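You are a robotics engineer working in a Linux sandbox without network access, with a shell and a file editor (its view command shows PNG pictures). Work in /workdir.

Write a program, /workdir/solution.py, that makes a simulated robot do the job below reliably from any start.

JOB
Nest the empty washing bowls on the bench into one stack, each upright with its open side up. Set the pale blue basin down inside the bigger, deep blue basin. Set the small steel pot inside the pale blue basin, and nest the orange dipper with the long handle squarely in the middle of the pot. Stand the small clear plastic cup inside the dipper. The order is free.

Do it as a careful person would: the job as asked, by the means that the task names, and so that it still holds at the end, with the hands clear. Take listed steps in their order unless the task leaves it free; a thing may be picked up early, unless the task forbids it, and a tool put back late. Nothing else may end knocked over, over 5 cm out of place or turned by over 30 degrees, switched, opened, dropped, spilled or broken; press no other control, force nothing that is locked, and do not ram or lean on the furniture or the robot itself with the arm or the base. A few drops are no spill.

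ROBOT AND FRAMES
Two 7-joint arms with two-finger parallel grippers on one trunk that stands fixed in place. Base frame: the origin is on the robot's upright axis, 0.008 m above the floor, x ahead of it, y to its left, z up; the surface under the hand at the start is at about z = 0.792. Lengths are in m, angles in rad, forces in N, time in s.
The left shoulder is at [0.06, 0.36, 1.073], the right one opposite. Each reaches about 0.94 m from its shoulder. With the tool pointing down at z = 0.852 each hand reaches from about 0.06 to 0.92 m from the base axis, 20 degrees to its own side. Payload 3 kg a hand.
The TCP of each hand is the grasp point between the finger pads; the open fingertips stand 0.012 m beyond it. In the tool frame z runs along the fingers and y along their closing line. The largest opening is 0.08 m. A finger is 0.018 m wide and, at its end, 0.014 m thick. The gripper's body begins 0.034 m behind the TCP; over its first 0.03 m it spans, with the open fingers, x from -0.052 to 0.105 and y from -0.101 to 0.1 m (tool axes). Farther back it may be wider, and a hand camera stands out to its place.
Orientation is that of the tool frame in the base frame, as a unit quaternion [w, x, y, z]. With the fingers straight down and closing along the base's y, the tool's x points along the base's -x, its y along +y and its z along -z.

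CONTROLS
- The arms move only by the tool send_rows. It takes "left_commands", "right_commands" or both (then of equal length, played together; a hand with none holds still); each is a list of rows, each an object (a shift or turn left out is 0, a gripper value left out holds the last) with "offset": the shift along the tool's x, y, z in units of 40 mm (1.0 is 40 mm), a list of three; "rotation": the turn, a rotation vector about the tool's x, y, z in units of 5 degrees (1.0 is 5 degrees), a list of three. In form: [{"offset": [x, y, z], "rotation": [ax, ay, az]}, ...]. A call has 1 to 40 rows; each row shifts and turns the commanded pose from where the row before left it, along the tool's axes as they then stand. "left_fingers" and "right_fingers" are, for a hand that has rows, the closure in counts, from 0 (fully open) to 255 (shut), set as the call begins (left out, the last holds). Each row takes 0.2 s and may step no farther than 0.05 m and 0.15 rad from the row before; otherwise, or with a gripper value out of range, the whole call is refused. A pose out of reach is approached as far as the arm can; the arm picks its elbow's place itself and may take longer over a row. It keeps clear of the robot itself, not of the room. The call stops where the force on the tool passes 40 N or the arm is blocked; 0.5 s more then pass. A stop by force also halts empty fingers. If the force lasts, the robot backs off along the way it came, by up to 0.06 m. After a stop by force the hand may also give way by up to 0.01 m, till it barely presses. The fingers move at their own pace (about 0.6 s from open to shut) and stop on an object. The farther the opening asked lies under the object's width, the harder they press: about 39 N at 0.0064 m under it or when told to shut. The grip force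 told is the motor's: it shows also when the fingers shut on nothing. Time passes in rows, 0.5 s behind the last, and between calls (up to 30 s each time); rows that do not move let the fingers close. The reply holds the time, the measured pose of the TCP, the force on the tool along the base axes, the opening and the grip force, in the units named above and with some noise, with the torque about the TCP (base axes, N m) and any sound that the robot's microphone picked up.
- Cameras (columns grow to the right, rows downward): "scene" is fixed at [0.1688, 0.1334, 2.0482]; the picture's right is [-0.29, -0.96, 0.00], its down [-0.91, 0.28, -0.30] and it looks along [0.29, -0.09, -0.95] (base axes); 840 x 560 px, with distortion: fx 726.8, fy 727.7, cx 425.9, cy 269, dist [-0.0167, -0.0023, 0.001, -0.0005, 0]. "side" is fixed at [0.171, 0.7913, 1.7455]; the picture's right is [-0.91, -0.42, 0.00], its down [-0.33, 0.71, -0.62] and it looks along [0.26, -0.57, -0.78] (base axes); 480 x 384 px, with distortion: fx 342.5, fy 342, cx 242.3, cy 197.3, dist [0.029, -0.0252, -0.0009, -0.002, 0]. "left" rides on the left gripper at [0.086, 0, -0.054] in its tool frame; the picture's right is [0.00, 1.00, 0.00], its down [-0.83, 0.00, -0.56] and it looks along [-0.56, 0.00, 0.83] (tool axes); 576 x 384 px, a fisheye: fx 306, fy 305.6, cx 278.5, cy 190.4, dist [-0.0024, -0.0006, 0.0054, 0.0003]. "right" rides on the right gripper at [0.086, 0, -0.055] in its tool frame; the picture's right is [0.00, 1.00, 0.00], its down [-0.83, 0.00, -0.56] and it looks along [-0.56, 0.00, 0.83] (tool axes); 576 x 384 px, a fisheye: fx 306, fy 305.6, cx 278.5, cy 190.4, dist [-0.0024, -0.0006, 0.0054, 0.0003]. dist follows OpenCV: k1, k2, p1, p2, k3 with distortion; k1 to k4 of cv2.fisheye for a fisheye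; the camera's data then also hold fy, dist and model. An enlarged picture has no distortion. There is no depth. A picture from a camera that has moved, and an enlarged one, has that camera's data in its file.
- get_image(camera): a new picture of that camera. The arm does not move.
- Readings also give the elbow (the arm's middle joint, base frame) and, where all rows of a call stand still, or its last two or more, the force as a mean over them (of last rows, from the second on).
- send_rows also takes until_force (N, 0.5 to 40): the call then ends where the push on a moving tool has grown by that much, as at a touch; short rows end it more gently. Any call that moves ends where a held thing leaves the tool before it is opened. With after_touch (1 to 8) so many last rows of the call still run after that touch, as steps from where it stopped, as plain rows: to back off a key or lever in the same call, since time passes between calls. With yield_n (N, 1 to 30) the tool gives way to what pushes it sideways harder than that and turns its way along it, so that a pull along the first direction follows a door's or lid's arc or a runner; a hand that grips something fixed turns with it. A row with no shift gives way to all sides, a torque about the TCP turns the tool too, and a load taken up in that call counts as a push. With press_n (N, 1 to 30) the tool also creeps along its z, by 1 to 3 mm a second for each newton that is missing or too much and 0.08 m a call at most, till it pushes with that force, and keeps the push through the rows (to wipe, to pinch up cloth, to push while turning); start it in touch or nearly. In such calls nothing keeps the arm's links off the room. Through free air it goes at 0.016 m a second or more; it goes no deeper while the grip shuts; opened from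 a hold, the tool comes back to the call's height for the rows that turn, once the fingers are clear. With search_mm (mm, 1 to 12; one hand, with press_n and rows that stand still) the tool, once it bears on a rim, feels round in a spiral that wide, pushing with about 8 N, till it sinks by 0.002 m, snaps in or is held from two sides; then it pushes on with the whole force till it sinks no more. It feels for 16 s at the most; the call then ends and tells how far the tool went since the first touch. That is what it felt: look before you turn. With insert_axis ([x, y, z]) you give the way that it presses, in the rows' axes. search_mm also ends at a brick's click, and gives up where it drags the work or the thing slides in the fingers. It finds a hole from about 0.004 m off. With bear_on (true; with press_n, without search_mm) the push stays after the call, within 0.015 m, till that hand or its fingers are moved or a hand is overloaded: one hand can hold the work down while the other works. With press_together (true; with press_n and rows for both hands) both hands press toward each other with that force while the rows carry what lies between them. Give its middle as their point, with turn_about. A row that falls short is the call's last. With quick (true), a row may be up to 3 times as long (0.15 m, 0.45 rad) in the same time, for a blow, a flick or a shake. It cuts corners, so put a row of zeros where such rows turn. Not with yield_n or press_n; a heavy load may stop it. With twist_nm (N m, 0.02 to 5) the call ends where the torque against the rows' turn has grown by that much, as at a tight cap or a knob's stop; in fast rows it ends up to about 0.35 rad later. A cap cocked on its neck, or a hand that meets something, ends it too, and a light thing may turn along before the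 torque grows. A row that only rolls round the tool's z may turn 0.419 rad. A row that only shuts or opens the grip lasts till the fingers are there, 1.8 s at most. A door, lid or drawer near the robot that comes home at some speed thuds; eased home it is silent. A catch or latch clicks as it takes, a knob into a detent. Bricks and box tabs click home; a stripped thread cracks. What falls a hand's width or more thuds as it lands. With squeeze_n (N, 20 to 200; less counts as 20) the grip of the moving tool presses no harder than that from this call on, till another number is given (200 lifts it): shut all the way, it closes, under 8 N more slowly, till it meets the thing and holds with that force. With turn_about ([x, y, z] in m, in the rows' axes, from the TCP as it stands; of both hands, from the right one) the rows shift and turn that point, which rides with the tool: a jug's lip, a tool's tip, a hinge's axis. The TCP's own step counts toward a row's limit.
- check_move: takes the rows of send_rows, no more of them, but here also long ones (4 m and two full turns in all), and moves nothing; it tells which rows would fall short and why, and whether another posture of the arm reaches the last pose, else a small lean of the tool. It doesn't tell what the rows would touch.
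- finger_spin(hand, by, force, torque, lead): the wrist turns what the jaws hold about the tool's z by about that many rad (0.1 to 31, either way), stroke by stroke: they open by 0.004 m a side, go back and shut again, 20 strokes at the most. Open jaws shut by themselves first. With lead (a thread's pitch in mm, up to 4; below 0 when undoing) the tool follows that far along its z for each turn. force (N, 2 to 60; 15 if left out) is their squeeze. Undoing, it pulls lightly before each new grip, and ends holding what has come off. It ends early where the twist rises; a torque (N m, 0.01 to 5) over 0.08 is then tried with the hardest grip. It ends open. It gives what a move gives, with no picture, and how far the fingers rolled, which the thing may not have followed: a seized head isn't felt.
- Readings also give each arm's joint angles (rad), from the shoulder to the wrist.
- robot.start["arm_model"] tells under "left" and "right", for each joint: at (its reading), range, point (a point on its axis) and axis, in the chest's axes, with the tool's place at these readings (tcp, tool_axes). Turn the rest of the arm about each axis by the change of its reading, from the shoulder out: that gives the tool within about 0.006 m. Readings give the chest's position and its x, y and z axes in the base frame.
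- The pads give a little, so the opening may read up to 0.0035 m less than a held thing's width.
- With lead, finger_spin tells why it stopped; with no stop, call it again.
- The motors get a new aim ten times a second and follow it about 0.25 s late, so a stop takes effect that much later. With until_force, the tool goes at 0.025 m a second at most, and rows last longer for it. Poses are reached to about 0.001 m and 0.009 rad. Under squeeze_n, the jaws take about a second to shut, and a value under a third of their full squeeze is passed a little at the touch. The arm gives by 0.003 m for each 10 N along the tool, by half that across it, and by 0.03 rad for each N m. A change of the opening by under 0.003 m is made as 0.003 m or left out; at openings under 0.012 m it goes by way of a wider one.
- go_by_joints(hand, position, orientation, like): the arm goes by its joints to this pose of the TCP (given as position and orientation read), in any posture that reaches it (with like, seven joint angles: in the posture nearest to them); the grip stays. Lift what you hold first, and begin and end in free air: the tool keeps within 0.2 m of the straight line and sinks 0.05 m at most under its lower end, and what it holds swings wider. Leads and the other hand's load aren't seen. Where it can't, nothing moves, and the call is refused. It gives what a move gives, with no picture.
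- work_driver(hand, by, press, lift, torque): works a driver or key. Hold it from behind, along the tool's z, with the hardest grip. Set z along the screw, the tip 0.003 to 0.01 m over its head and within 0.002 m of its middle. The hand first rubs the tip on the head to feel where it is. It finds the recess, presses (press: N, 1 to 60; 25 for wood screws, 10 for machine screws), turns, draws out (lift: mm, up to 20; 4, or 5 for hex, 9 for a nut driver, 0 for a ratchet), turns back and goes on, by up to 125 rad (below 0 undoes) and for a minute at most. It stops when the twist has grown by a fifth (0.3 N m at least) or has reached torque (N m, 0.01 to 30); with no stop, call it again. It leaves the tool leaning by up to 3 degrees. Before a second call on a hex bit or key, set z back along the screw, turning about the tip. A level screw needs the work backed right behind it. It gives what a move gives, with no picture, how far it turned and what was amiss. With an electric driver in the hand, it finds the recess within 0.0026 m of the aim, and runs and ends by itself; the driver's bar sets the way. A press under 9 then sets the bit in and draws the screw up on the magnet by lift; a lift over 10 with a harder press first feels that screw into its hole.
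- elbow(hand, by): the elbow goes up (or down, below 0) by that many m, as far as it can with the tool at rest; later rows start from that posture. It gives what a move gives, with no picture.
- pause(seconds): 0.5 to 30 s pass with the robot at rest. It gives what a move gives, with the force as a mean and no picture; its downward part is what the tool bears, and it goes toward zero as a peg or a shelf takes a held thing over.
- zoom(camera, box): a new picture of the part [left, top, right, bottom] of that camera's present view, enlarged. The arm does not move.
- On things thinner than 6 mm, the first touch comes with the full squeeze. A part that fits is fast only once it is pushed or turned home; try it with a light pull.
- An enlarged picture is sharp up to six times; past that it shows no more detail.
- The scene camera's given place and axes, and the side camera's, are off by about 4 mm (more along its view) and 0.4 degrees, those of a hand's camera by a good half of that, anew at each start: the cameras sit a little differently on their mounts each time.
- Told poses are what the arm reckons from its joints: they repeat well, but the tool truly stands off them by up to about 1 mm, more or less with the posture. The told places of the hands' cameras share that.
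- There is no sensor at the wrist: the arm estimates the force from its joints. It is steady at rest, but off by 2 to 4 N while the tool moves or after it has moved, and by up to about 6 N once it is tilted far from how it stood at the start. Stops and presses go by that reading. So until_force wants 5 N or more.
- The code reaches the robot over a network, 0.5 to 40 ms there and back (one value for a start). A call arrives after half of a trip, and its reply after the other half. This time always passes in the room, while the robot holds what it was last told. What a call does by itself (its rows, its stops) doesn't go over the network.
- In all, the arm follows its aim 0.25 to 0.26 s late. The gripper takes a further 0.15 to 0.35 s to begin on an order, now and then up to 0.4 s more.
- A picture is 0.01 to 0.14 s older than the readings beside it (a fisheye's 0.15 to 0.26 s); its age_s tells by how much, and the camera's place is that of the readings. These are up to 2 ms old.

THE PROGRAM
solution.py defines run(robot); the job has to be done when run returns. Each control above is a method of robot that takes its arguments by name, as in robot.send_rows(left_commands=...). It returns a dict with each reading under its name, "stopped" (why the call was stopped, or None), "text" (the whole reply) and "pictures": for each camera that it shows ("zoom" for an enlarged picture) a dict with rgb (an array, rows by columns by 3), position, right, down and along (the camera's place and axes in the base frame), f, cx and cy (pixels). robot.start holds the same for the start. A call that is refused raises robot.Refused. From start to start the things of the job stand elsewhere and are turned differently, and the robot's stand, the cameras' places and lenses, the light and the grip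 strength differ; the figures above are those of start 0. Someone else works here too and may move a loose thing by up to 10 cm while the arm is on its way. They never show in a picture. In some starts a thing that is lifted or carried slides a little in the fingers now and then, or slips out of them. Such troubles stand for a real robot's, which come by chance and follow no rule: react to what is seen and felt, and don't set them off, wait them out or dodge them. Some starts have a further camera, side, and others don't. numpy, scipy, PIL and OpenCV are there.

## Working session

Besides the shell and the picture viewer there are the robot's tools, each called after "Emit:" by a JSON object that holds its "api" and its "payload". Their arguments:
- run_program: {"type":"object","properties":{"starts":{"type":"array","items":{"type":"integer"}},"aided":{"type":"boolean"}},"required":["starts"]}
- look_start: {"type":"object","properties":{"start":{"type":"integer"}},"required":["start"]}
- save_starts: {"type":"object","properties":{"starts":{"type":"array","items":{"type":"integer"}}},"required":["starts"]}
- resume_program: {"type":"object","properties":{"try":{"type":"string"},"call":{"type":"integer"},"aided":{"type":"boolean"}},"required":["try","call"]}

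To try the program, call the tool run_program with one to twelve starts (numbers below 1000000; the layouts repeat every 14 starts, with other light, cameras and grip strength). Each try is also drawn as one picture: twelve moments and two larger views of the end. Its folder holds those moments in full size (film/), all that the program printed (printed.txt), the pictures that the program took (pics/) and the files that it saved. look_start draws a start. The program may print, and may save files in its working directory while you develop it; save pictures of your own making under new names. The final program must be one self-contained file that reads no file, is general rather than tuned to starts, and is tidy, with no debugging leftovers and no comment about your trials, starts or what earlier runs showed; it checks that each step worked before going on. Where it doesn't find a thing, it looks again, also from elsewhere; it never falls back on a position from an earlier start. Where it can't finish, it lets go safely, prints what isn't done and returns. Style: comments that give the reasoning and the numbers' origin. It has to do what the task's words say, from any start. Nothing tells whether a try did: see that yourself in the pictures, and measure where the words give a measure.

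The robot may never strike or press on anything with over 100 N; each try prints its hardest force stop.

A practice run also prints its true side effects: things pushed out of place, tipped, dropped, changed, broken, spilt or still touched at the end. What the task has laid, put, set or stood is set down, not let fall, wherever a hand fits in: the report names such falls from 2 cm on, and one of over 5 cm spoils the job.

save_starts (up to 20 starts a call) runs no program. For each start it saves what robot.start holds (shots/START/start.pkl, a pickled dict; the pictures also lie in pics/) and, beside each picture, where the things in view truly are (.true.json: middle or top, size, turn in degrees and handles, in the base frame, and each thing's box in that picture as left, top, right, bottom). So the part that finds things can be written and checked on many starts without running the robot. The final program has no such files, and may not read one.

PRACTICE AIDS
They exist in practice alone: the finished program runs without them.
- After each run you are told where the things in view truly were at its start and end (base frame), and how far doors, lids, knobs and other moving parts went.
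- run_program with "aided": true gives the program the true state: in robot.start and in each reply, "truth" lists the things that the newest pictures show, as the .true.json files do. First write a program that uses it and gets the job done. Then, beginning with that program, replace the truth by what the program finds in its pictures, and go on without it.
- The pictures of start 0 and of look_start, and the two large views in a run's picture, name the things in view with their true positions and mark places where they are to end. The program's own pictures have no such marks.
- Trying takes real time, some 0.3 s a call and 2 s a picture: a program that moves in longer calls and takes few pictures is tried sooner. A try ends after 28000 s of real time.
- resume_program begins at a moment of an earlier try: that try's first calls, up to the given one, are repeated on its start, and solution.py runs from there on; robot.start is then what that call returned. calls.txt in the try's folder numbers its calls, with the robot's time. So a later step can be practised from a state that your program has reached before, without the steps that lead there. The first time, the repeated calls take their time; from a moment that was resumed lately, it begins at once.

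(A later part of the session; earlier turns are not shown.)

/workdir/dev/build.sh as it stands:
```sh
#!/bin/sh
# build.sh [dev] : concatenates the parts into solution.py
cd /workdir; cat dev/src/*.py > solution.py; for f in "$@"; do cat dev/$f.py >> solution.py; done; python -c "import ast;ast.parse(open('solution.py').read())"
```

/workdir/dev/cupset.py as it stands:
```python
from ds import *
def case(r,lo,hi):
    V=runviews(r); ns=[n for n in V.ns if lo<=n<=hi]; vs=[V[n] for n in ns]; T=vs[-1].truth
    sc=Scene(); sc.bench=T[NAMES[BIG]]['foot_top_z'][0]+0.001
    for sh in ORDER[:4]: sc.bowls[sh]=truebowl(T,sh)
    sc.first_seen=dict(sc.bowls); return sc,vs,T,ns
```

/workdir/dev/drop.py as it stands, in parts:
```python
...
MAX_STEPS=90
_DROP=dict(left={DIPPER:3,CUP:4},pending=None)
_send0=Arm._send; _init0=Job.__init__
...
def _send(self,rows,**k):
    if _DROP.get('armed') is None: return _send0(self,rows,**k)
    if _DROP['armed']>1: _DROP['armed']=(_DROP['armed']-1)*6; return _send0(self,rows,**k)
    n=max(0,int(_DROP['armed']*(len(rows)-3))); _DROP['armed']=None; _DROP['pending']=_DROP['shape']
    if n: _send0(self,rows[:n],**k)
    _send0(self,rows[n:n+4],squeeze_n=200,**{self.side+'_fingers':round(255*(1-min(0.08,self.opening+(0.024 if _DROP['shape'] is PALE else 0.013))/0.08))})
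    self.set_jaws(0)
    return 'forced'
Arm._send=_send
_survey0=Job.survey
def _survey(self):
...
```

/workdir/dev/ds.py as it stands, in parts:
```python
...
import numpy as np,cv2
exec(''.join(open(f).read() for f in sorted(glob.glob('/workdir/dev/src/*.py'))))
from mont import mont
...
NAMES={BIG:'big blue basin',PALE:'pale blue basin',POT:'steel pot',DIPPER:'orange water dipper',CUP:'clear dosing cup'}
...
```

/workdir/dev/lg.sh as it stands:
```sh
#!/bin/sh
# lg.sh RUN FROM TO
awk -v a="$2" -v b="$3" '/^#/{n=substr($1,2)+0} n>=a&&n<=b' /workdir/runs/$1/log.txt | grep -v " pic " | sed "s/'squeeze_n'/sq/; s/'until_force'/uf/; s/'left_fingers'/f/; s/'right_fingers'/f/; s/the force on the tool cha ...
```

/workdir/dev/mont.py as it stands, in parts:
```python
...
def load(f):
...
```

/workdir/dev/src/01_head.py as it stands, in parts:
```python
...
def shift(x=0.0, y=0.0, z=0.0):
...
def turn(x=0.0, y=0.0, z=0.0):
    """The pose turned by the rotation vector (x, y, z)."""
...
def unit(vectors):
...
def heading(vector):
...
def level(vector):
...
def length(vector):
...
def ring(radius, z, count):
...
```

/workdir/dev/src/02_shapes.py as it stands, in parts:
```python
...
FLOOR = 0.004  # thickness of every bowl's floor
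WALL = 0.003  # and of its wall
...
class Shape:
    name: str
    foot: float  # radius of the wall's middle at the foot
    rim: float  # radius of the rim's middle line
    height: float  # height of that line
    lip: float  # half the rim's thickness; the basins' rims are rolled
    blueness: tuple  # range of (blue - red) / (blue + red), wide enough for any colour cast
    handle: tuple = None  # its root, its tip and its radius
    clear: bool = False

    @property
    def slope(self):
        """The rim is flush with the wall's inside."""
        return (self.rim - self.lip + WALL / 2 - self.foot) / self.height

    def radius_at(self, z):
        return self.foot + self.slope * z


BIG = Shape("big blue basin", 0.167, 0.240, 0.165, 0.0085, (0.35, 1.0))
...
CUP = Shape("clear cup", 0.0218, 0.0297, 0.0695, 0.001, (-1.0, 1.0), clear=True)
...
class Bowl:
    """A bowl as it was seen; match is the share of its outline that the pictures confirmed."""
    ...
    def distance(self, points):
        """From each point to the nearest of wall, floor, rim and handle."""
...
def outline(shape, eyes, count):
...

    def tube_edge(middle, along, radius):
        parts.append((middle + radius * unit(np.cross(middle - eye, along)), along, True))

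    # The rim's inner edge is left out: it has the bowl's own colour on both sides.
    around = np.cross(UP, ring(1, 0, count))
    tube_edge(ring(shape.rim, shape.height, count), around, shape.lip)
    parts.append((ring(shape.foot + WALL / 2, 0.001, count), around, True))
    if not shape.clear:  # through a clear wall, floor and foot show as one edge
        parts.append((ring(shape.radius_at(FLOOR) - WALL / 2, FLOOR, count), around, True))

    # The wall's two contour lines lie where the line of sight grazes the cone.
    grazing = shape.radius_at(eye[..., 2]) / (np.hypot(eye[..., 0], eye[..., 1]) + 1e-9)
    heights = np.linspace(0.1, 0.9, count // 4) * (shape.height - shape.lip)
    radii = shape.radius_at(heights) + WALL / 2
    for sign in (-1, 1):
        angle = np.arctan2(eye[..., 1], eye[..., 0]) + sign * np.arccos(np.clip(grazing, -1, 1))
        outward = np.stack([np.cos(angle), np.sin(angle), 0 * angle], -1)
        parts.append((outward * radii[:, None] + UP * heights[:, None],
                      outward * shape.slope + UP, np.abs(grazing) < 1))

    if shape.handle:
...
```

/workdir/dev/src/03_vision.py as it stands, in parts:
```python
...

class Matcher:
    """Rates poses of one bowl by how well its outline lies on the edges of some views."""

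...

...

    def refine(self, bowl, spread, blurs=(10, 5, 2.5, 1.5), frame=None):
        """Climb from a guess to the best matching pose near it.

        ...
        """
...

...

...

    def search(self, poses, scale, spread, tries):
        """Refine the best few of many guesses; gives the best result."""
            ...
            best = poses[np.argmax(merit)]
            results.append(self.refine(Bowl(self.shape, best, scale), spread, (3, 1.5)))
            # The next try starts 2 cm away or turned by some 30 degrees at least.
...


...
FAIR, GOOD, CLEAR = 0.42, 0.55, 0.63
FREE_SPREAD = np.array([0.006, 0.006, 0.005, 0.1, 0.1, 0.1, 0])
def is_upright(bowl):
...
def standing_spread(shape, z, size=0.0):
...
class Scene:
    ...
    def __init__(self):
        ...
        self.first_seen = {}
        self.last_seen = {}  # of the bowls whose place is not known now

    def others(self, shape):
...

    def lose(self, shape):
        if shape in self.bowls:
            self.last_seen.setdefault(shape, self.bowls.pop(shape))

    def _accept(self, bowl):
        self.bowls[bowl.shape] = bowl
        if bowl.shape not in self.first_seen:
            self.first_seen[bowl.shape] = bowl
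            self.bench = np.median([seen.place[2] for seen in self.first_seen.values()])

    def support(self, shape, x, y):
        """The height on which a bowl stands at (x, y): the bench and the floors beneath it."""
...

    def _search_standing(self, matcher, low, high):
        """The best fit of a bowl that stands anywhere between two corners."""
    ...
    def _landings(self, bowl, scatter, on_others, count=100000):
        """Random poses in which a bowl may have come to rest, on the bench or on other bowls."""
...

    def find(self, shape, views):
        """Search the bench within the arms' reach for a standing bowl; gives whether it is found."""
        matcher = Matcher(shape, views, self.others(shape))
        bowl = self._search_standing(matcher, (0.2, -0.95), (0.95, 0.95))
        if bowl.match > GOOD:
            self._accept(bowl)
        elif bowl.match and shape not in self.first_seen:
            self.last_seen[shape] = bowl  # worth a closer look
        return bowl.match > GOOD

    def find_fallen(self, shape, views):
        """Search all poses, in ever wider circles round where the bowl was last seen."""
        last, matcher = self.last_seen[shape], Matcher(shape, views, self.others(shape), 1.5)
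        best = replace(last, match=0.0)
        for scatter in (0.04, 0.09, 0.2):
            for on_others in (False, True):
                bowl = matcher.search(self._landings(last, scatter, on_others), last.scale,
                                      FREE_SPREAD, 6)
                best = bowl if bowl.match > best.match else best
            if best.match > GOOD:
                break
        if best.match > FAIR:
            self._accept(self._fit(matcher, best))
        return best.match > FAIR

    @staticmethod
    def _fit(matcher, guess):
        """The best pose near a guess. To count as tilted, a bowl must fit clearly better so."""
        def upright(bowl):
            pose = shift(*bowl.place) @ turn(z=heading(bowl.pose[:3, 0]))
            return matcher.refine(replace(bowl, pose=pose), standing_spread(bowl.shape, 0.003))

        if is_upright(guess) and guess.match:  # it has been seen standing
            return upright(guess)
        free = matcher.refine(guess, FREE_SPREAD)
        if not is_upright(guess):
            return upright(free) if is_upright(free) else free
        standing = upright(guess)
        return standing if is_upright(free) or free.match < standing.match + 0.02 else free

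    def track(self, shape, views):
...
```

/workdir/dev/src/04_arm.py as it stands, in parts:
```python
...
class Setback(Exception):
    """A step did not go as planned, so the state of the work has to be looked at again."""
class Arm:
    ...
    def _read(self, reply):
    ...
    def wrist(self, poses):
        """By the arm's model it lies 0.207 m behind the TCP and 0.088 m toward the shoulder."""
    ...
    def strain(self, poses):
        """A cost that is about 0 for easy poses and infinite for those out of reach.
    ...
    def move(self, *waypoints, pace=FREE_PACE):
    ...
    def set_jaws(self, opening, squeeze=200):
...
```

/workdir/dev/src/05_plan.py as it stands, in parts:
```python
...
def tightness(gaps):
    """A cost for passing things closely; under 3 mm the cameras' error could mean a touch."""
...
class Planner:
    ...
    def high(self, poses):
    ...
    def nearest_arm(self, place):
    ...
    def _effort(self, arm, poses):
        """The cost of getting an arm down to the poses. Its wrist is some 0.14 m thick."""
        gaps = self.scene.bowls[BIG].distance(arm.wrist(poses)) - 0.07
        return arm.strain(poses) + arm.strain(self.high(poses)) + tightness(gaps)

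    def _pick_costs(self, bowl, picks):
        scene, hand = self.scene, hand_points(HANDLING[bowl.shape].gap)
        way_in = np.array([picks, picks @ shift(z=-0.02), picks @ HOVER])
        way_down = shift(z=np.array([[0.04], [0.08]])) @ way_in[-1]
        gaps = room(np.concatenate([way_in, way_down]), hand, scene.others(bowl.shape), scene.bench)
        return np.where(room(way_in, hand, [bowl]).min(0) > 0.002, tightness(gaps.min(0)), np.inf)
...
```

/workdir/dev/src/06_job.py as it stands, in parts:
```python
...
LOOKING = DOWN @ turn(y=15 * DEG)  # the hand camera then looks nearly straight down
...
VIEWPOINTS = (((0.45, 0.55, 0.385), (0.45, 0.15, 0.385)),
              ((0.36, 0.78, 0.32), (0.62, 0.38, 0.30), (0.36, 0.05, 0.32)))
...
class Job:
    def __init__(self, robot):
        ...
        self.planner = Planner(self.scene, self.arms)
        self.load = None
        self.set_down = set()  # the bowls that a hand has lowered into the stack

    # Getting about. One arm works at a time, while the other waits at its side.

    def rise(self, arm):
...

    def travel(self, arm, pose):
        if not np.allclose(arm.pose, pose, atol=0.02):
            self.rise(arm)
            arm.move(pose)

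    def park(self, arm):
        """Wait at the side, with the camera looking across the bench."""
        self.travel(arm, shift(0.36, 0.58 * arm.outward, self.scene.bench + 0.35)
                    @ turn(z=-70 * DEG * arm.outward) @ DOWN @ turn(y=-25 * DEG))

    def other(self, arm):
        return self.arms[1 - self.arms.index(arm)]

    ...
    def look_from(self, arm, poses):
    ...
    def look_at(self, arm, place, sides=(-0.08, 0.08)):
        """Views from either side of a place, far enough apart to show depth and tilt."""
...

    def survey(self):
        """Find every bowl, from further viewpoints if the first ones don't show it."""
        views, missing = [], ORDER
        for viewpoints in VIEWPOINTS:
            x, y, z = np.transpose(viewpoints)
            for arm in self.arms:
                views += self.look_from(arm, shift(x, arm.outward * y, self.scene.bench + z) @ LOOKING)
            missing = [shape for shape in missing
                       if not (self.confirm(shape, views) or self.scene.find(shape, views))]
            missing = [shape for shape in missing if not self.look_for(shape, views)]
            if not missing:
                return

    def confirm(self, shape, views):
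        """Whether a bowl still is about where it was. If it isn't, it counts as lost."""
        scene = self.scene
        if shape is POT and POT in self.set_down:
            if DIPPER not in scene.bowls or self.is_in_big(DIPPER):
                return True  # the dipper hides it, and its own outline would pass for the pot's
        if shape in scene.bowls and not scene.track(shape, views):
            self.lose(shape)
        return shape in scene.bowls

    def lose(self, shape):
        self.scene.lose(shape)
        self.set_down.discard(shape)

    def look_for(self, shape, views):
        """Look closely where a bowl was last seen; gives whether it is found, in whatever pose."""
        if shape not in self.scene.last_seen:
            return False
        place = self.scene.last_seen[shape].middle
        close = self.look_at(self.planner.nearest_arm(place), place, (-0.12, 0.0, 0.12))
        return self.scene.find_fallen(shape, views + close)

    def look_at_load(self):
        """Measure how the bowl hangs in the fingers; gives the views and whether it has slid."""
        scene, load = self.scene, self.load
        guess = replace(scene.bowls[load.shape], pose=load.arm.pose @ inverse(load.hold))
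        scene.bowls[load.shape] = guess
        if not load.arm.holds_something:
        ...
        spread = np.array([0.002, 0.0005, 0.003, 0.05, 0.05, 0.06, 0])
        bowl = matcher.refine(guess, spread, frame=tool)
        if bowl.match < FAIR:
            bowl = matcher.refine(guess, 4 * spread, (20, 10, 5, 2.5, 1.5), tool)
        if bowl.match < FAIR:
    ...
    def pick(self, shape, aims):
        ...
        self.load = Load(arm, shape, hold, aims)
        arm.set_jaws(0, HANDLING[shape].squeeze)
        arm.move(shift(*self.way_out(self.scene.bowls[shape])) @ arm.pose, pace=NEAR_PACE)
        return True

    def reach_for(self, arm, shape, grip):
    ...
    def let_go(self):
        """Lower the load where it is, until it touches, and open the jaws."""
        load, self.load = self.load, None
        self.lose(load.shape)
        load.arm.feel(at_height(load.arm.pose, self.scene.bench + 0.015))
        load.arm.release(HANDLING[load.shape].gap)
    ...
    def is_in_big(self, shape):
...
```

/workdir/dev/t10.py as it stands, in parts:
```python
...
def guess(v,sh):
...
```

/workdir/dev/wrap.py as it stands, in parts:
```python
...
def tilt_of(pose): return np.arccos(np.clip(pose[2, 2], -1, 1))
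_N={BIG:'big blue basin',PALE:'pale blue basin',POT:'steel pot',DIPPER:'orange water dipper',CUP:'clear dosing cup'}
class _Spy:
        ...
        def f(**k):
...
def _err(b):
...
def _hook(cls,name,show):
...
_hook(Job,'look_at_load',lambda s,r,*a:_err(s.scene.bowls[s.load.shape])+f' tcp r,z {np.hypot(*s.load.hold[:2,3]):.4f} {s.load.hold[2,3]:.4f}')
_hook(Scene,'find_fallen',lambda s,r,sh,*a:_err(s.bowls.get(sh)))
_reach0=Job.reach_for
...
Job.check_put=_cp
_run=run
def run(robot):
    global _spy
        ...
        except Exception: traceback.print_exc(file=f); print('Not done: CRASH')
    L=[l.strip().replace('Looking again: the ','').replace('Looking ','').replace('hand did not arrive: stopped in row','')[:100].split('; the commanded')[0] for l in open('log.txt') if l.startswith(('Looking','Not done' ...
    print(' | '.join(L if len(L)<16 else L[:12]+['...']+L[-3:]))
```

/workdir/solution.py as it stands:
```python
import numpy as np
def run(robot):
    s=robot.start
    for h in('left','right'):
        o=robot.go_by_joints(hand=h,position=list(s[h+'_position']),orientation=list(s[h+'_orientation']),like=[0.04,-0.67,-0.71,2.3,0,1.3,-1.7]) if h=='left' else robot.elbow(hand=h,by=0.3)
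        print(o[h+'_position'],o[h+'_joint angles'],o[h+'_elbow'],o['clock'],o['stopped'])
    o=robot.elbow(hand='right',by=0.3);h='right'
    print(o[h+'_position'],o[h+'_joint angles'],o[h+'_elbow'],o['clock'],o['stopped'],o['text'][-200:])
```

```bash
cd /workdir && cp -r dev/src dev/src_v2
python - <<'E'
import re
def sub(f,a,b):
    p='/workdir/dev/src/'+f; s=open(p).read(); assert s.count(a)==1,(f,a,s.count(a)); open(p,'w').write(s.replace(a,b))
# 1 cup outline
sub('02_shapes.py','''    def tube_edge(middle, along, radius):
        parts.append((middle + radius * unit(np.cross(middle - eye, along)), along, True))

    # The rim's inner edge is left out: it has the bowl's own colour on both sides.
    around = np.cross(UP, ring(1, 0, count))
    tube_edge(ring(shape.rim, shape.height, count), around, shape.lip)
    parts.append((ring(shape.foot + WALL / 2, 0.001, count), around, True))
    if not shape.clear:  # through a clear wall, floor and foot show as one edge
        parts.append((ring(shape.radius_at(FLOOR) - WALL / 2, FLOOR, count), around, True))
''','''    def tube_edge(middle, along, radius, shows=True):
        parts.append((middle + radius * unit(np.cross(middle - eye, along)), along, shows))

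    around = np.cross(UP, ring(1, 0, count))
    rim_shows = foot_shows = True
    if shape.clear:
        # Clear plastic shows little but its silhouette, unless it is seen nearly end on.
        facing = (eye * ring(1, 0, count)).sum(-1) > shape.radius_at(eye[..., 2])
        end_on = np.abs(eye[..., 2]) > 0.6 * length(eye)
        rim_shows = end_on | (facing != (eye[..., 2] > shape.height))
        foot_shows = end_on | (facing != (eye[..., 2] < 0))
    else:
        parts.append((ring(shape.radius_at(FLOOR) - WALL / 2, FLOOR, count), around, True))
    # The rim's inner edge is left out: it has the bowl's own colour on both sides.
    tube_edge(ring(shape.rim, shape.height, count), around, shape.lip, rim_shows)
    parts.append((ring(shape.foot + WALL / 2, 0.001, count), around, foot_shows))
''')
sub('02_shapes.py','''    heights = np.linspace(0.1, 0.9, count // 4) * (shape.height - shape.lip)
''','''    heights = np.linspace(0.1, 0.9, count // (2 if shape.clear else 4)) * (shape.height - shape.lip)
''')
# elbow
sub('04_arm.py','''    @property
    def holds_something(self):''','''    def raise_elbow(self):
        """Each round trip lets the elbow sag outward, which in the end costs the arm its reach."""
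        self._read(self.robot.elbow(hand=self.side, by=0.3))

    @property
    def holds_something(self):''')
sub('06_job.py','''    def travel(self, arm, pose):
        if not np.allclose(arm.pose, pose, atol=0.02):
            self.rise(arm)
            arm.move(pose)

    def park(self, arm):
        """Wait at the side, with the camera looking across the bench."""
        self.travel(arm, shift(0.36, 0.58 * arm.outward, self.scene.bench + 0.35)
                    @ turn(z=-70 * DEG * arm.outward) @ DOWN @ turn(y=-25 * DEG))
''','''    def travel(self, arm, pose):
        self.rise(arm)
        arm.move(pose)

    def park(self, arm):
        """Wait at the side, with the camera looking across the bench."""
        pose = (shift(0.36, 0.58 * arm.outward, self.scene.bench + 0.35)
                @ turn(z=-70 * DEG * arm.outward) @ DOWN @ turn(y=-25 * DEG))
        if not np.allclose(arm.pose, pose, atol=0.02):
            self.travel(arm, pose)
            arm.raise_elbow()
''')
# tool tilt limit
sub('05_plan.py','''        """The cost of getting an arm down to the poses. Its wrist is some 0.14 m thick."""
        gaps = self.scene.bowls[BIG].distance(arm.wrist(poses)) - 0.07
        return arm.strain(poses) + arm.strain(self.high(poses)) + tightness(gaps)
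''','''        """The cost of getting an arm down to the poses.

        Its wrist is some 0.14 m thick, and with the hand leaning by more than 55 degrees the
        forearm comes down among the things on the bench.
        """
        gaps = self.scene.bowls[BIG].distance(arm.wrist(poses)) - 0.07
        cost = arm.strain(poses) + arm.strain(self.high(poses)) + tightness(gaps)
        return np.where(-poses[..., 2, 2] > np.cos(55 * DEG), cost, np.inf)
''')
E
cd dev; cat > t16.py <<'E'
from cupset import *
CASES=[('016_start28',250,266),('015_start23',102,116),('011_start7',223,246),('011_start0',110,133),('011_start1',200,223),('016_start29',262,273),('016_start30',210,223),('016_start31',0,13),('015_start24',0,13),('015_start26',0,13)]
if __name__=='__main__':
  for r,lo,hi in CASES[int(sys.argv[1])::2]:
    sc,vs,T,ns=case(r,lo,hi); t=T[NAMES[CUP]]; c=np.array(t['centre'])
    g=Bowl(CUP,shift(*c)@shift(z=-.035))
    near=np.concatenate([sc._landings(g,0.006,o,2500) for o in(False,True)])
    far=np.concatenate([sc._landings(g,0.2,o,25000) for o in(False,True)]); far=far[length((far[:,:3,3]+.035*far[:,:3,2]-c)[:,:2])>0.06]
    s=f"{r} n{len(vs)} tilt {t['tilt']} at {c}: "
    for d in(1.0,1.5):
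        M=Matcher(CUP,vs,sc.others(CUP),d)
        a=M.search(near,1.0,FREE_SPREAD,3); b=M.search(far,1.0,FREE_SPREAD,6)
        s+=f" | {d} {a.match:.2f}/{b.match:.2f} e{1000*length(a.middle-c):.0f} t{tilt_of(a.pose)/DEG:.0f} F{np.round(b.middle,2)} t{tilt_of(b.pose)/DEG:.0f}"
    print(s,flush=True)
E
python t16.py 0 & python t16.py 1; wait
```

```text
015_start23 n6 tilt 84 at [0.522 0.62  0.826]:  | 1.0 0.62/0.46 e2 t88 F[0.79 0.42 1.  ] t66 | 1.5 0.58/0.43 e2 t87 F[0.79 0.42 1.  ] t67
016_start28 n7 tilt 84 at [0.494 0.547 0.819]:  | 1.0 0.66/0.42 e2 t88 F[0.44 0.32 0.81] t90 | 1.5 0.62/0.38 e2 t87 F[0.44 0.32 0.81] t90
011_start0 n10 tilt 175 at [ 0.603 -0.207  0.834]:  | 1.0 0.67/0.47 e9 t178 F[ 0.6  -0.63  0.82] t68 | 1.5 0.64/0.44 e10 t179 F[ 0.6  -0.63  0.82] t68
011_start7 n10 tilt 84 at [ 0.531 -0.164  0.829]:  | 1.0 0.62/0.47 e3 t85 F[ 0.86 -0.43  0.83] t85 | 1.5 0.60/0.45 e3 t85 F[ 0.86 -0.43  0.82] t85
016_start29 n4 tilt 84 at [0.684 0.634 0.829]:  | 1.0 0.54/0.47 e7 t85 F[1.04 0.67 0.82] t79 | 1.5 0.49/0.41 e6 t84 F[1.04 0.67 0.82] t78
016_start31 n4 tilt 0 at [0.304 0.786 0.826]:  | 1.0 0.56/0.41 e9 t1 F[0.3  1.08 0.83] t177 | 1.5 0.51/0.34 e8 t1 F[0.3  1.08 0.83] t176
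011_start1 n10 tilt 180 at [ 0.644 -0.352  0.837]:  | 1.0 0.74/0.51 e1 t180 F[ 0.85 -0.47  0.82] t77 | 1.5 0.72/0.49 e1 t180 F[ 0.85 -0.47  0.82] t77
015_start26 n4 tilt 0 at [0.473 0.616 0.841]:  | 1.0 0.61/0.44 e5 t0 F[0.25 0.65 0.85] t80 | 1.5 0.54/0.38 e4 t0 F[0.25 0.66 0.85] t80
016_start30 n4 tilt 0 at [0.598 0.237 0.847]:  | 1.0 0.65/0.44 e2 t0 F[0.44 0.24 0.81] t84 | 1.5 0.61/0.39 e2 t1 F[0.44 0.23 0.81] t85
015_start24 n4 tilt 0 at [0.324 0.711 0.833]:  | 1.0 0.58/0.44 e2 t3 F[0.61 0.79 0.82] t90 | 1.5 0.52/0.39 e1 t3 F[0.61 0.79 0.82] t92
```

```bash
cd /workdir && cat > dev/sub.py <<'E'
def sub(f,a,b):
    p='/workdir/dev/'+(f if '/' in f or not f[0].isdigit() else 'src/'+f); s=open(p).read(); assert s.count(a)==1,(f,a,s.count(a)); open(p,'w').write(s.replace(a,b))
def cut(f,a,z,b):
    "replace from marker a up to (not including) marker z (None: the end)"
    p='/workdir/dev/'+(f if '/' in f or not f[0].isdigit() else 'src/'+f); s=open(p).read(); assert s.count(a)==1,(f,a,s.count(a)); i=s.index(a); j=s.index(z,i+1) if z else len(s); open(p,'w').write(s[:i]+b+s[j:])
E
cd dev; python - <<'E'
from sub import *
cut('03_vision.py','    def lose(self, shape):','    def support(','''    def lose(self, shape):
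        if shape in self.bowls:
            self.last_seen.setdefault(shape, self.bowls.pop(shape))

    def accept(self, bowl):
        self.bowls[bowl.shape] = bowl
        if bowl.shape not in self.first_seen:
            self.first_seen[bowl.shape] = bowl
            self.bench = np.median([seen.place[2] for seen in self.first_seen.values()])

''')
cut('03_vision.py','    def find(self, shape, views):',None,'''    def find(self, shape, views):
        """Search the bench within reach for a standing bowl; gives whether it is found."""
        matcher = Matcher(shape, views, self.others(shape))
        bowl = self._search_standing(matcher, (0.2, -0.95), (0.95, 0.95))
        if bowl.match > GOOD:
            self.accept(bowl)
        elif bowl.match and shape not in self.first_seen:
            self.last_seen[shape] = bowl  # worth a closer look
        return bowl.match > GOOD

    def search_fallen(self, shape, views):
        """The best fit among all poses, in ever wider circles round where a bowl was last seen."""
        last, matcher = self.last_seen[shape], Matcher(shape, views, self.others(shape), 1.5)
        best = replace(last, match=0.0)
        for scatter in (0.04, 0.09, 0.2):
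            for on_others in (False, True):
                bowl = matcher.search(self._landings(last, scatter, on_others), last.scale,
                                      FREE_SPREAD, 6)
                best = bowl if bowl.match > best.match else best
            if best.match > GOOD:
                break
        return self._fit(matcher, best, FINE)

    @staticmethod
    def _fit(matcher, guess, blurs):
        """The best pose near a guess. To count as tilted, a bowl must fit clearly better so."""
        def upright(bowl):
            bowl = replace(bowl, pose=shift(*bowl.place) @ turn(z=heading(bowl.pose[:3, 0])))
            return matcher.refine(bowl, standing_spread(bowl.shape, 0.003), blurs)

        if is_upright(guess) and guess.match:  # it has been seen standing
            return upright(guess)
        free = matcher.refine(guess, FREE_SPREAD, blurs)
        if not is_upright(guess):
            return upright(free) if is_upright(free) else free
        standing = upright(guess)
        return standing if is_upright(free) or free.match < standing.match + 0.02 else free

    def track(self, shape, views):
        """Measure a resting bowl again; gives whether the views showed it."""
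        before = self.bowls[shape]

        def has_moved(bowl):
            return length(bowl.middle - before.middle) > 0.012

        matcher = Matcher(shape, views, self.others(shape))
        fits = [self._fit(matcher, before, blurs) for blurs in (FINE, COARSE)]
        if max(fit.match for fit in fits) < CLEAR:  # someone may have moved it, by up to 0.1 m
            found = self._search_standing(matcher, before.place - 0.12, before.place + 0.12)
            fits += [found] if has_moved(found) else []
        # That a bowl has moved is the less likely reading, so it takes clearly better evidence.
        bowl = max(fits, key=lambda fit: fit.match - 0.08 * has_moved(fit))
        if bowl.match < (GOOD if has_moved(bowl) else FAIR):
            return False
        # A worse sight than the last tells that the bowl is still there, but no more than that.
        if has_moved(bowl) or bowl.match > min(CLEAR, before.match - 0.1):
            self.bowls[shape] = bowl
        return True


''')
sub('03_vision.py','def refine(self, bowl, spread, blurs=(10, 5, 2.5, 1.5), frame=None):','def refine(self, bowl, spread, blurs, frame=None):')
sub('03_vision.py','spread, (3, 1.5)))','spread, FINE))')
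sub('03_vision.py','''class Matcher:
''','''# Edges are spread over ever fewer pixels as a fit closes in. A coarse start draws a fit in from
# farther off, but may hand it over to a neighbouring edge.
FINE, COARSE = (3, 1.5), (10, 5, 2.5, 1.5)


class Matcher:
''')
sub('06_job.py','matcher.refine(guess, spread, frame=tool)','matcher.refine(guess, spread, COARSE, tool)')
sub('06_job.py','(20, 10, 5, 2.5, 1.5), tool)','(20, *COARSE), tool)')
cut('06_job.py','    def survey(self):','    def look_at_load(','''    def survey(self):
        """Find every bowl, from further viewpoints if the first ones don't show it."""
        scene, views, missing = self.scene, [], ORDER
        for viewpoints in VIEWPOINTS:
            x, y, z = np.transpose(viewpoints)
            for arm in self.arms:
                views += self.look_from(arm, shift(x, arm.outward * y, scene.bench + z) @ LOOKING)
            # What was lost is most likely near where it was lost; the rest may stand anywhere.
            for means in ((self.confirm, self.look_for, scene.find) if scene.first_seen
                          else (scene.find, self.look_for)):
                missing = [shape for shape in missing if not means(shape, views)]
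            if not missing:
                return

    def confirm(self, shape, views):
        """Whether a bowl still is about where it was. If it isn't, it counts as lost."""
        scene = self.scene
        # Under the dipper the pot is hidden, and the dipper's outline would pass for the pot's.
        hidden = (shape is POT and POT in self.set_down
                  and (DIPPER not in scene.bowls or self.is_in_big(DIPPER)))
        if shape in scene.bowls and not hidden and not scene.track(shape, views):
            scene.lose(shape)
        return shape in scene.bowls

    def look_for(self, shape, views):
        """Look closely where a bowl was last seen, then where it seems to lie.

        Gives whether it is found. Among so many poses, chance fits come up to the fair mark.
        """
        if shape not in self.scene.last_seen:
            return False
        bowl = self.scene.last_seen[shape]
        for _ in range(3):
            place = bowl.middle
            views = views + self.look_at(self.planner.nearest_arm(place), place, (-0.12, 0, 0.12))
            bowl = self.scene.search_fallen(shape, views)
            if length(level(bowl.middle - place)) < 0.1:
                break
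        found = bowl.match > (FAIR + GOOD) / 2
        if found:
            self.scene.accept(bowl)
        return found

''')
sub('06_job.py','''            self.load = None
            self.lose(load.shape)
            raise Setback(f"the {load.shape.name} is not in the fingers")
''','''            self.load = None
            scene.lose(load.shape)
            raise Setback(f"the {load.shape.name} is not in the fingers")
''')
sub('06_job.py','''        load, self.load = self.load, None
        self.lose(load.shape)
''','''        load, self.load = self.load, None
        self.scene.lose(load.shape)
''')
sub('06_job.py','''        arm.set_jaws(0, HANDLING[shape].squeeze)
''','''        arm.set_jaws(0, HANDLING[shape].squeeze)
        if arm.holds_something:
            self.scene.last_seen.pop(shape, None)
''')
sub('03_vision.py',"        self.last_seen = {}  # of the bowls whose place is not known now","        self.last_seen = {}  # of lost bowls; kept until a grip proves that they are found")
sub('wrap.py',"_hook(Scene,'find_fallen',lambda s,r,sh,*a:_err(s.bowls.get(sh)))","_hook(Scene,'search_fallen',lambda s,r,sh,*a:_err(r))")
sub('drop.py',"left={DIPPER:3,CUP:4}","left={DIPPER:0,CUP:3}")
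E
./build.sh wrap drop
```

```text
(no output)
```

Emit:
{"api": "run_program", "payload": {"starts": [27,28,29,31], "aided": true}}

```text
start 27: the program ran to its end; ended at 1113 s after 535 calls; force stops 0; side effects: dose cup was dropped, not set down; picture: runs/020_start27/film.png
truly, at the start (base frame, m): pale blue basin middle [0.593, -0.216, 0.865], turned -94.0 degrees; big blue basin middle [0.598, 0.255, 0.888], turned -94.0 degrees; steel pot middle [0.385, -0.05, 0.825], turned -94.0 degrees; orange water dipper middle [0.472, -0.502, 0.845], turned -21.0 degrees; clear dosing cup middle [0.429, 0.694, 0.834], turned -141.0 degrees; green spout cap middle [0.804, -0.362, 1.03], turned -104.0 degrees; conditioner bottle middle [0.898, 0.172, 1.56], turned -96.0 degrees
truly, at the end (base frame, m): pale blue basin middle [0.612, 0.265, 0.868], turned -51.0 degrees; big blue basin middle [0.606, 0.264, 0.888], turned -94.0 degrees; steel pot middle [0.636, 0.286, 0.833], turned -79.0 degrees; orange water dipper middle [0.605, 0.242, 0.857], turned -125.0 degrees; clear dosing cup middle [0.635, 0.287, 0.85], turned 39.0 degrees; sponge middle [0.529, -0.662, 0.815]
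truly, parts that move: green bench drawer slides from 0 (shut) to 330 (open) mm: 0 at the start, 0 to 0 on the way, 0 at the end; spray bottle trigger turns from 0 (shut) to 20 (open) degrees: -0 at the start, -0 to -0 on the way, -0 at the end
#133 cup tilt 20 r 0.10 up 0.06 SEEN  19.9 s 0.977 m 0.66 | err [-0.5 -0.3  1.6] | PUT orange dipper stand | PUT clear cup stand | #250 cup tilt 93 r 0.07 up 0.04 SEEN  93.0 s 0.977 m 0.59 | err [-1.3 -2.5  2.9] | PUT orange dipper stand | PUT clear cup lay | clear cup has been moved | PUT clear cup stand | #408 cup tilt 94 r 0.07 up 0.04 SEEN  93.4 s 0.977 m 0.52 | err [-1.5 -2.1  3.8] | PUT orange dipper stand | PUT clear cup lay | PUT clear cup stand

start 28: the program ran to its end; ended at 605 s after 285 calls; force stops 0; side effects: none; picture: runs/020_start28/film.png
truly, at the start (base frame, m): pale blue basin middle [0.619, -0.2, 0.857], turned -88.0 degrees; big blue basin middle [0.57, 0.268, 0.881], turned -88.0 degrees; steel pot middle [0.393, -0.059, 0.818], turned -88.0 degrees; orange water dipper middle [0.404, -0.342, 0.838], turned -88.0 degrees; clear dosing cup middle [0.375, 0.569, 0.827], turned 25.0 degrees; green spout cap middle [0.846, -0.321, 1.023], turned -98.0 degrees; toilet roll middle [0.916, 0.107, 1.5], turned -99.0 degrees; conditioner bottle middle [0.876, 0.246, 1.556], turned -89.0 degrees; cream cleaner middle [0.871, 0.373, 1.547], turned -85.0 degrees
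truly, at the end (base frame, m): pale blue basin middle [0.567, 0.262, 0.861], turned -29.0 degrees; big blue basin middle [0.57, 0.268, 0.881], turned -88.0 degrees; steel pot middle [0.584, 0.282, 0.826], turned -68.0 degrees; orange water dipper middle [0.547, 0.252, 0.85], turned -142.0 degrees; clear dosing cup middle [0.589, 0.286, 0.843], turned -45.0 degrees; crumpled tissue middle [0.554, 0.723, 0.798], its own corners [[0.564, 0.67, 0.816], [0.548, 0.648, 0.792], [0.556, 0.797, 0.792], [0.563, 0.794, 0.818]], 29% lying open; sponge middle [0.607, -0.651, 0.808]
truly, parts that move: spray bottle trigger turns from 0 (shut) to 20 (open) degrees: -0 at the start, -0 to -0 on the way, -0 at the end
#139 cup tilt 26 r 0.19 up 0.16 SEEN  25.7 s 0.988 m 0.69 | err [0.8 1.2 0.7] | #174 cup tilt 57 r 0.10 up 0.07 SEEN  63.6 s 0.988 m 0.61 | err [ 1.8 -1.2 -1.6] | PUT clear cup lay | PUT clear cup stand | #259 cup tilt 17 r 0.20 up 0.16 SEEN  16.9 s 0.988 m 0.61 | err [ 0.5 -0.3  0.9] | Not done: the orange dipper is not nested in the steel pot. | Not done: the clear cup is not nested in the orange dipper.

start 29: the program ran to its end; ended at 393 s after 186 calls; force stops 0; side effects: dose cup was dropped, not set down; picture: runs/020_start29/film.png
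truly, at the start (base frame, m): pale blue basin middle [0.65, -0.328, 0.868], turned -95.0 degrees; big blue basin middle [0.737, 0.19, 0.891], turned -4.0 degrees; steel pot middle [0.445, -0.158, 0.828], turned -95.0 degrees; orange water dipper middle [0.419, -0.44, 0.848], turned -95.0 degrees; clear dosing cup middle [0.64, 0.562, 0.837], turned 118.0 degrees
truly, at the end (base frame, m): pale blue basin middle [0.744, 0.186, 0.872], turned -80.0 degrees; big blue basin middle [0.737, 0.19, 0.891], turned -4.0 degrees; steel pot middle [0.765, 0.201, 0.836], turned -97.0 degrees; orange water dipper middle [0.732, 0.159, 0.86], turned -126.0 degrees; clear dosing cup middle [0.76, 0.205, 0.853], turned 116.0 degrees; sponge middle [0.579, -0.773, 0.818]
truly, parts that move: green bench drawer slides from 0 (shut) to 330 (open) mm: 0 at the start, 0 to 0 on the way, 0 at the end; yellow bench drawer slides from 0 (shut) to 330 (open) mm: 0 at the start, 0 to 0 on the way, 0 at the end
orange dipper is not where it was | left  5 (left hand): the held thing left the tool | #184 cup tilt 0 r 0.03 up 0.05 SEEN  0.0 s 0.982 m 0.68 | err [-0.9 -1.7  3.1]

start 31: the program ran to its end; ended at 272 s after 133 calls; force stops 0; side effects: dose cup was dropped, not set down; picture: runs/020_start31/film.png
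truly, at the start (base frame, m): pale blue basin middle [0.65, -0.141, 0.856], turned -86.0 degrees; big blue basin middle [0.526, 0.369, 0.879], turned -1.0 degrees; steel pot middle [0.419, -0.008, 0.817], turned -86.0 degrees; orange water dipper middle [0.441, -0.291, 0.837], turned -86.0 degrees; clear dosing cup middle [0.304, 0.786, 0.826], turned 54.0 degrees; green spout cap middle [0.881, -0.254, 1.022], turned -96.0 degrees
truly, at the end (base frame, m): pale blue basin middle [0.527, 0.368, 0.86], turned -100.0 degrees; big blue basin middle [0.526, 0.369, 0.879], turned -1.0 degrees; steel pot middle [0.542, 0.389, 0.825], turned -69.0 degrees; orange water dipper middle [0.526, 0.339, 0.849], turned -107.0 degrees; clear dosing cup middle [0.538, 0.388, 0.842], turned 57.0 degrees; crumpled tissue middle [0.552, 0.774, 0.797], its own corners [[0.564, 0.721, 0.815], [0.549, 0.698, 0.791], [0.552, 0.847, 0.791], [0.558, 0.845, 0.817]], 29% lying open; sponge middle [0.654, -0.592, 0.807]
truly, parts that move: spray bottle trigger turns from 0 (shut) to 20 (open) degrees: -0 at the start, -0 to -0 on the way, -0 at the end; green bench drawer slides from 0 (shut) to 330 (open) mm: 0 at the start, 0 to 0 on the way, 0 at the end; blue bench drawer slides from 0 (shut) to 330 (open) mm: 0 at the start, 0 to 0 on the way, 0 at the end; yellow bench drawer slides from 0 (shut) to 330 (open) mm: 0 at the start, 0 to 0 on the way, 0 at the end
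#131 cup tilt 0 r 0.02 up 0.05 SEEN  0.0 s 0.985 m 0.72 | err [-0.9 -1.7  1.3]
```

```bash
cd /workdir && dev/lg.sh 020_start28 244 300 | grep -v "^#" ; grep "track steel\|track orange" runs/020_start28/log.txt | cut -c1-130
```

```text
 track big bl at [0.569 0.268 0.791] tilt 0.0 s 1.001 m 0.69 | err [-1.3 -0.3 -0.6] truetilt 0 (0.7s)
 search pale b at [0.567 0.261 0.796] tilt 0.0 s 0.994 m 0.63 | err [ 0.2 -0.9 0.9] truetilt 0 (0.6s)
 track pale b at [0.567 0.261 0.796] tilt 0.0 s 0.994 m 0.63 | err [ 0.2 -0.9 0.9] truetilt 0 (1.2s)
 track orange at [0.588 0.283 0.804] tilt 0.0 s 0.987 m 0.70 | err [-0.4 -1.3 0.3] truetilt 0 (0.8s)
 search clear at [0.62 0.125 0.796] tilt 81.5 s 0.988 m 0.44 | err [ 34.5 48.6 -155.6] truetilt 17 (6.7s)
 search clear at [0.551 0.083 0.924] tilt 16.9 s 0.988 m 0.61 | err [ 0.5 -0.3 1. ] truetilt 17 (6.8s)
 search_fallen clear at [0.551 0.083 0.924] tilt 16.9 s 0.988 m 0.61 | err [ 0.5 -0.3 0.9] truetilt 17 (16.0s)
Looking #259 cup tilt 17 r 0.20 up 0.16 SEEN 16.9 s 0.988 m 0.61 | err [ 0.5 -0.3 0.9] 
 PICK clear cup left az -85 z [-0.02 0.29 -0.96] x [-0.01 0.96 0.29] rel [-0. -0. -1.]
 track clear at [0.551 0.083 0.925] tilt 17.5 s 0.988 m 0.69 | err [ 0.8 -0.2 1.9] truetilt 17 (0.2s)
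 track clear at [0.551 0.084 0.926] tilt 17.8 s 0.988 m 0.71 | err [ 0.8 -0. 1.8] truetilt 17 (0.3s)
 look_at_load clear at [0.551 0.084 0.954] tilt 17.5 s 0.988 m 0.71 | err [ 0.5 -0.2 0.7] truetilt 17 tcp r,z 0.0004 0.0647 (0.2s)
 look_at_load clear at [0.588 0.283 0.991] tilt 0.2 s 0.988 m 0.73 | err [0.3 0.7 1.3] truetilt 0 tcp r,z 0.0002 0.0644 (0.2s)
 track orange at [0.589 0.287 0.808] tilt 0.0 s 0.987 m 0.74 | err [0.3 1.6 4.1] truetilt 0 (0.2s)
 look_at_load clear at [0.589 0.288 0.869] tilt 0.1 s 0.988 m 0.74 | err [-0. 0.7 0.9] truetilt 0 tcp r,z 0.0002 0.0648 (0.2s)
 search orange at [0.589 0.287 0.807] tilt 0.0 s 0.987 m 0.49 | err [81.4 -0.1 3. ] truetilt 0 (0.2s)
 track orange at [0.589 0.287 0.808] tilt 0.0 s 0.987 m 0.74 | err [0.3 1.6 4.1] truetilt 0 (0.4s)
 PUT clear cup nest
 search big bl at [0.571 0.268 0.793] tilt 0.0 s 1.001 m 0.62 | err [0.6 0.4 0.6] truetilt 0 (0.3s)
 track big bl at [0.571 0.268 0.793] tilt 0.0 s 1.001 m 0.62 | err [0.6 0.4 0.6] truetilt 0 (0.6s)
 track pale b at [0.568 0.262 0.798] tilt 0.0 s 0.994 m 0.73 | err [ 0.9 -0.4 2. ] truetilt 0 (0.3s)
 track orange at [0.59 0.285 0.807] tilt 0.0 s 0.987 m 0.71 | err [0.9 0.1 2.7] truetilt 0 (0.4s)
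 track clear at [0.589 0.286 0.809] tilt 0.0 s 0.988 m 0.83 | err [ 0. -0.4 0.8] truetilt 0 (0.5s)
Not done: the orange dipper is not nested in the steel pot.
Not done: the clear cup is not nested in the orange dipper.
    track steel  at [ 0.394 -0.059  0.793] tilt 0.0 s 0.988 m 0.79 | err [1.3 0.5 0.5] truetilt 0 (0.2s)
    track steel  at [ 0.393 -0.059  0.794] tilt 0.0 s 0.988 m 0.75 | err [-0.4  0.2  2.1] truetilt 0 (0.3s)
    track steel  at [0.584 0.282 0.8  ] tilt 0.0 s 0.988 m 0.79 | err [ 1.  -0.4 -0.2] truetilt 0 (0.5s)
    track orange at [ 0.402 -0.291  0.794] tilt 0.0 s 0.987 m 0.70 | err [-0.1 -2.4  2.5] truetilt 0 (0.2s)
    track orange at [ 0.401 -0.291  0.794] tilt 0.0 s 0.987 m 0.69 | err [-0.1 -2.2  2.3] truetilt 0 (0.4s)
    track steel  at [0.581 0.281 0.8  ] tilt 0.0 s 0.988 m 0.69 | err [-1.5 -0.9 -0.4] truetilt 0 (0.2s)
    track steel  at [0.581 0.281 0.8  ] tilt 0.0 s 0.988 m 0.69 | err [-1.5 -0.9 -0.4] truetilt 0 (0.3s)
    track orange at [0.585 0.281 0.805] tilt 0.0 s 0.987 m 0.76 | err [ 0.6 -0.2  1.1] truetilt 0 (0.7s)
    track orange at [0.585 0.28  0.805] tilt 0.0 s 0.987 m 0.72 | err [ 0.9 -0.1  0.6] truetilt 0 (0.8s)
    track orange at [0.588 0.277 0.804] tilt 0.0 s 0.987 m 0.68 | err [ 0.7 -0.3  0.4] truetilt 0 (0.8s)
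    track orange at [0.588 0.283 0.804] tilt 0.0 s 0.987 m 0.70 | err [-0.4 -1.3  0.3] truetilt 0 (0.8s)
    track orange at [0.589 0.287 0.808] tilt 0.0 s 0.987 m 0.74 | err [0.3 1.6 4.1] truetilt 0 (0.2s)
    track orange at [0.589 0.287 0.808] tilt 0.0 s 0.987 m 0.74 | err [0.3 1.6 4.1] truetilt 0 (0.4s)
    track orange at [0.59  0.285 0.807] tilt 0.0 s 0.987 m 0.71 | err [0.9 0.1 2.7] truetilt 0 (0.4s)
```

View /workdir/runs/020_start27/film.png

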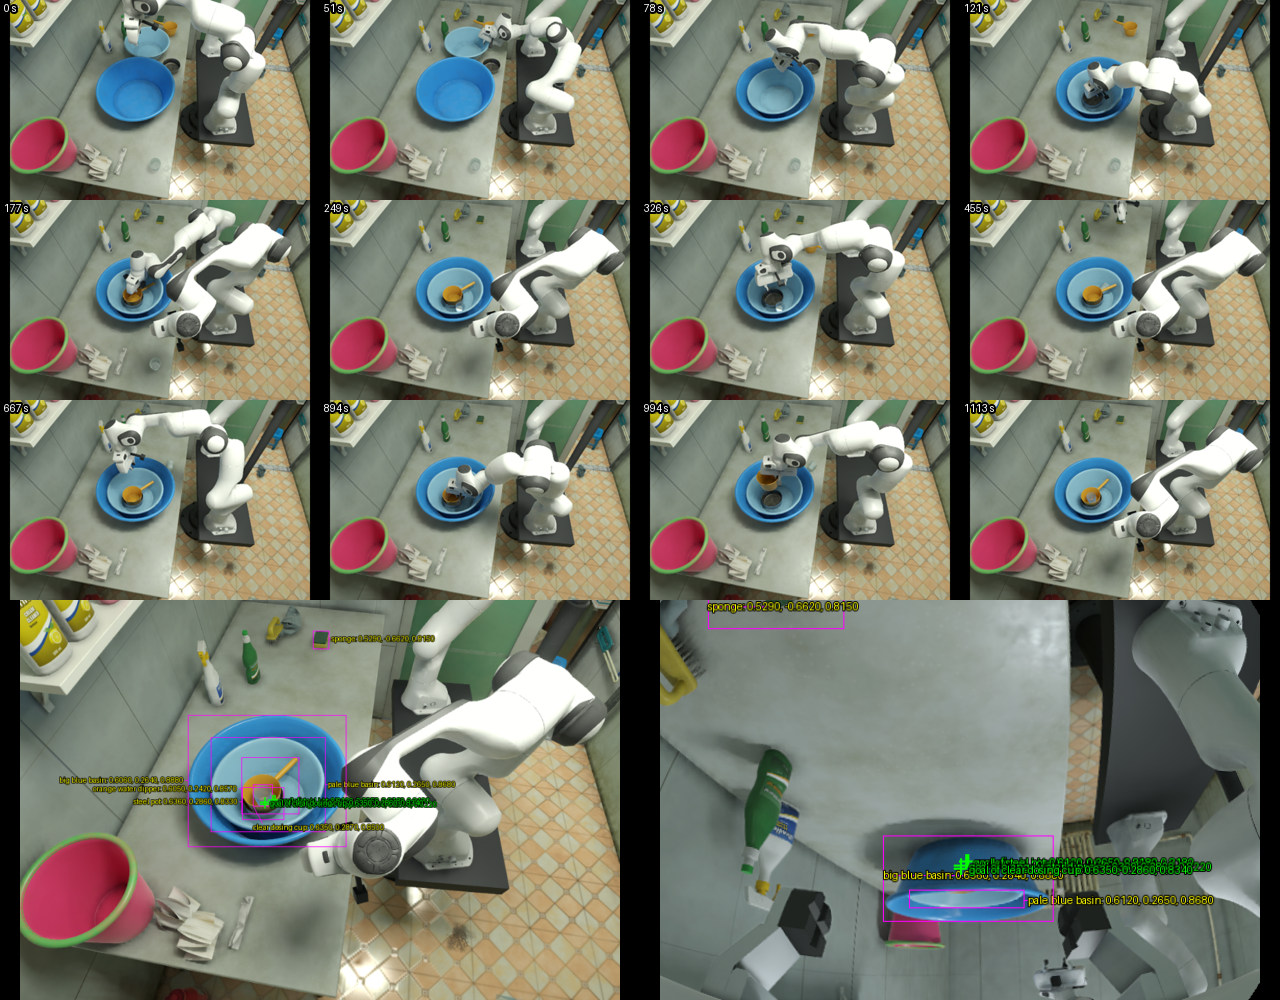

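```bash
cd /workdir/dev && python - <<'E'
from sub import *
cut('drop.py','_survey0=Job.survey',None,'')
sub('drop.py',"; _DROP['pending']=_DROP['shape']","")
sub('wrap.py','_run=run\n','''_lal0=Job.look_at_load; _PEND=[]
def _lal(self):
    if not self.load.arm.holds_something: _PEND.append(self.load.shape)
    return _lal0(self)
Job.look_at_load=_lal
_survey0=Job.survey
def _survey(self):
    _survey0(self)
    while _PEND:
        sh=_PEND.pop(); t=_spy.T.get(_N[sh]); b=_spy.T.get(_N[BIG]); f=self.scene.bowls.get(sh)
        if t: print(f"Looking #{_spy.n} FELL {sh.name.split()[-1]} tilt {t['tilt']} r {np.hypot(*np.subtract(t['centre'],b['centre'])[:2]):.2f} up {t['centre'][2]-b['foot_top_z'][0]:.2f}", f"m {f.match:.2f} "+_err(f).split('|')[1].split('true')[0] if f else 'UNSEEN')
        else: print(f"Looking #{_spy.n} FELL",_err(f))
Job.survey=_survey
_run=run
''')
sub('wrap.py',"""not ('not in the fingers' in l and '_DROP' in globals())""","""'not in the fingers' not in l and 'left the tool' not in l""")
E
./build.sh wrap
```

```text
(no output)
```

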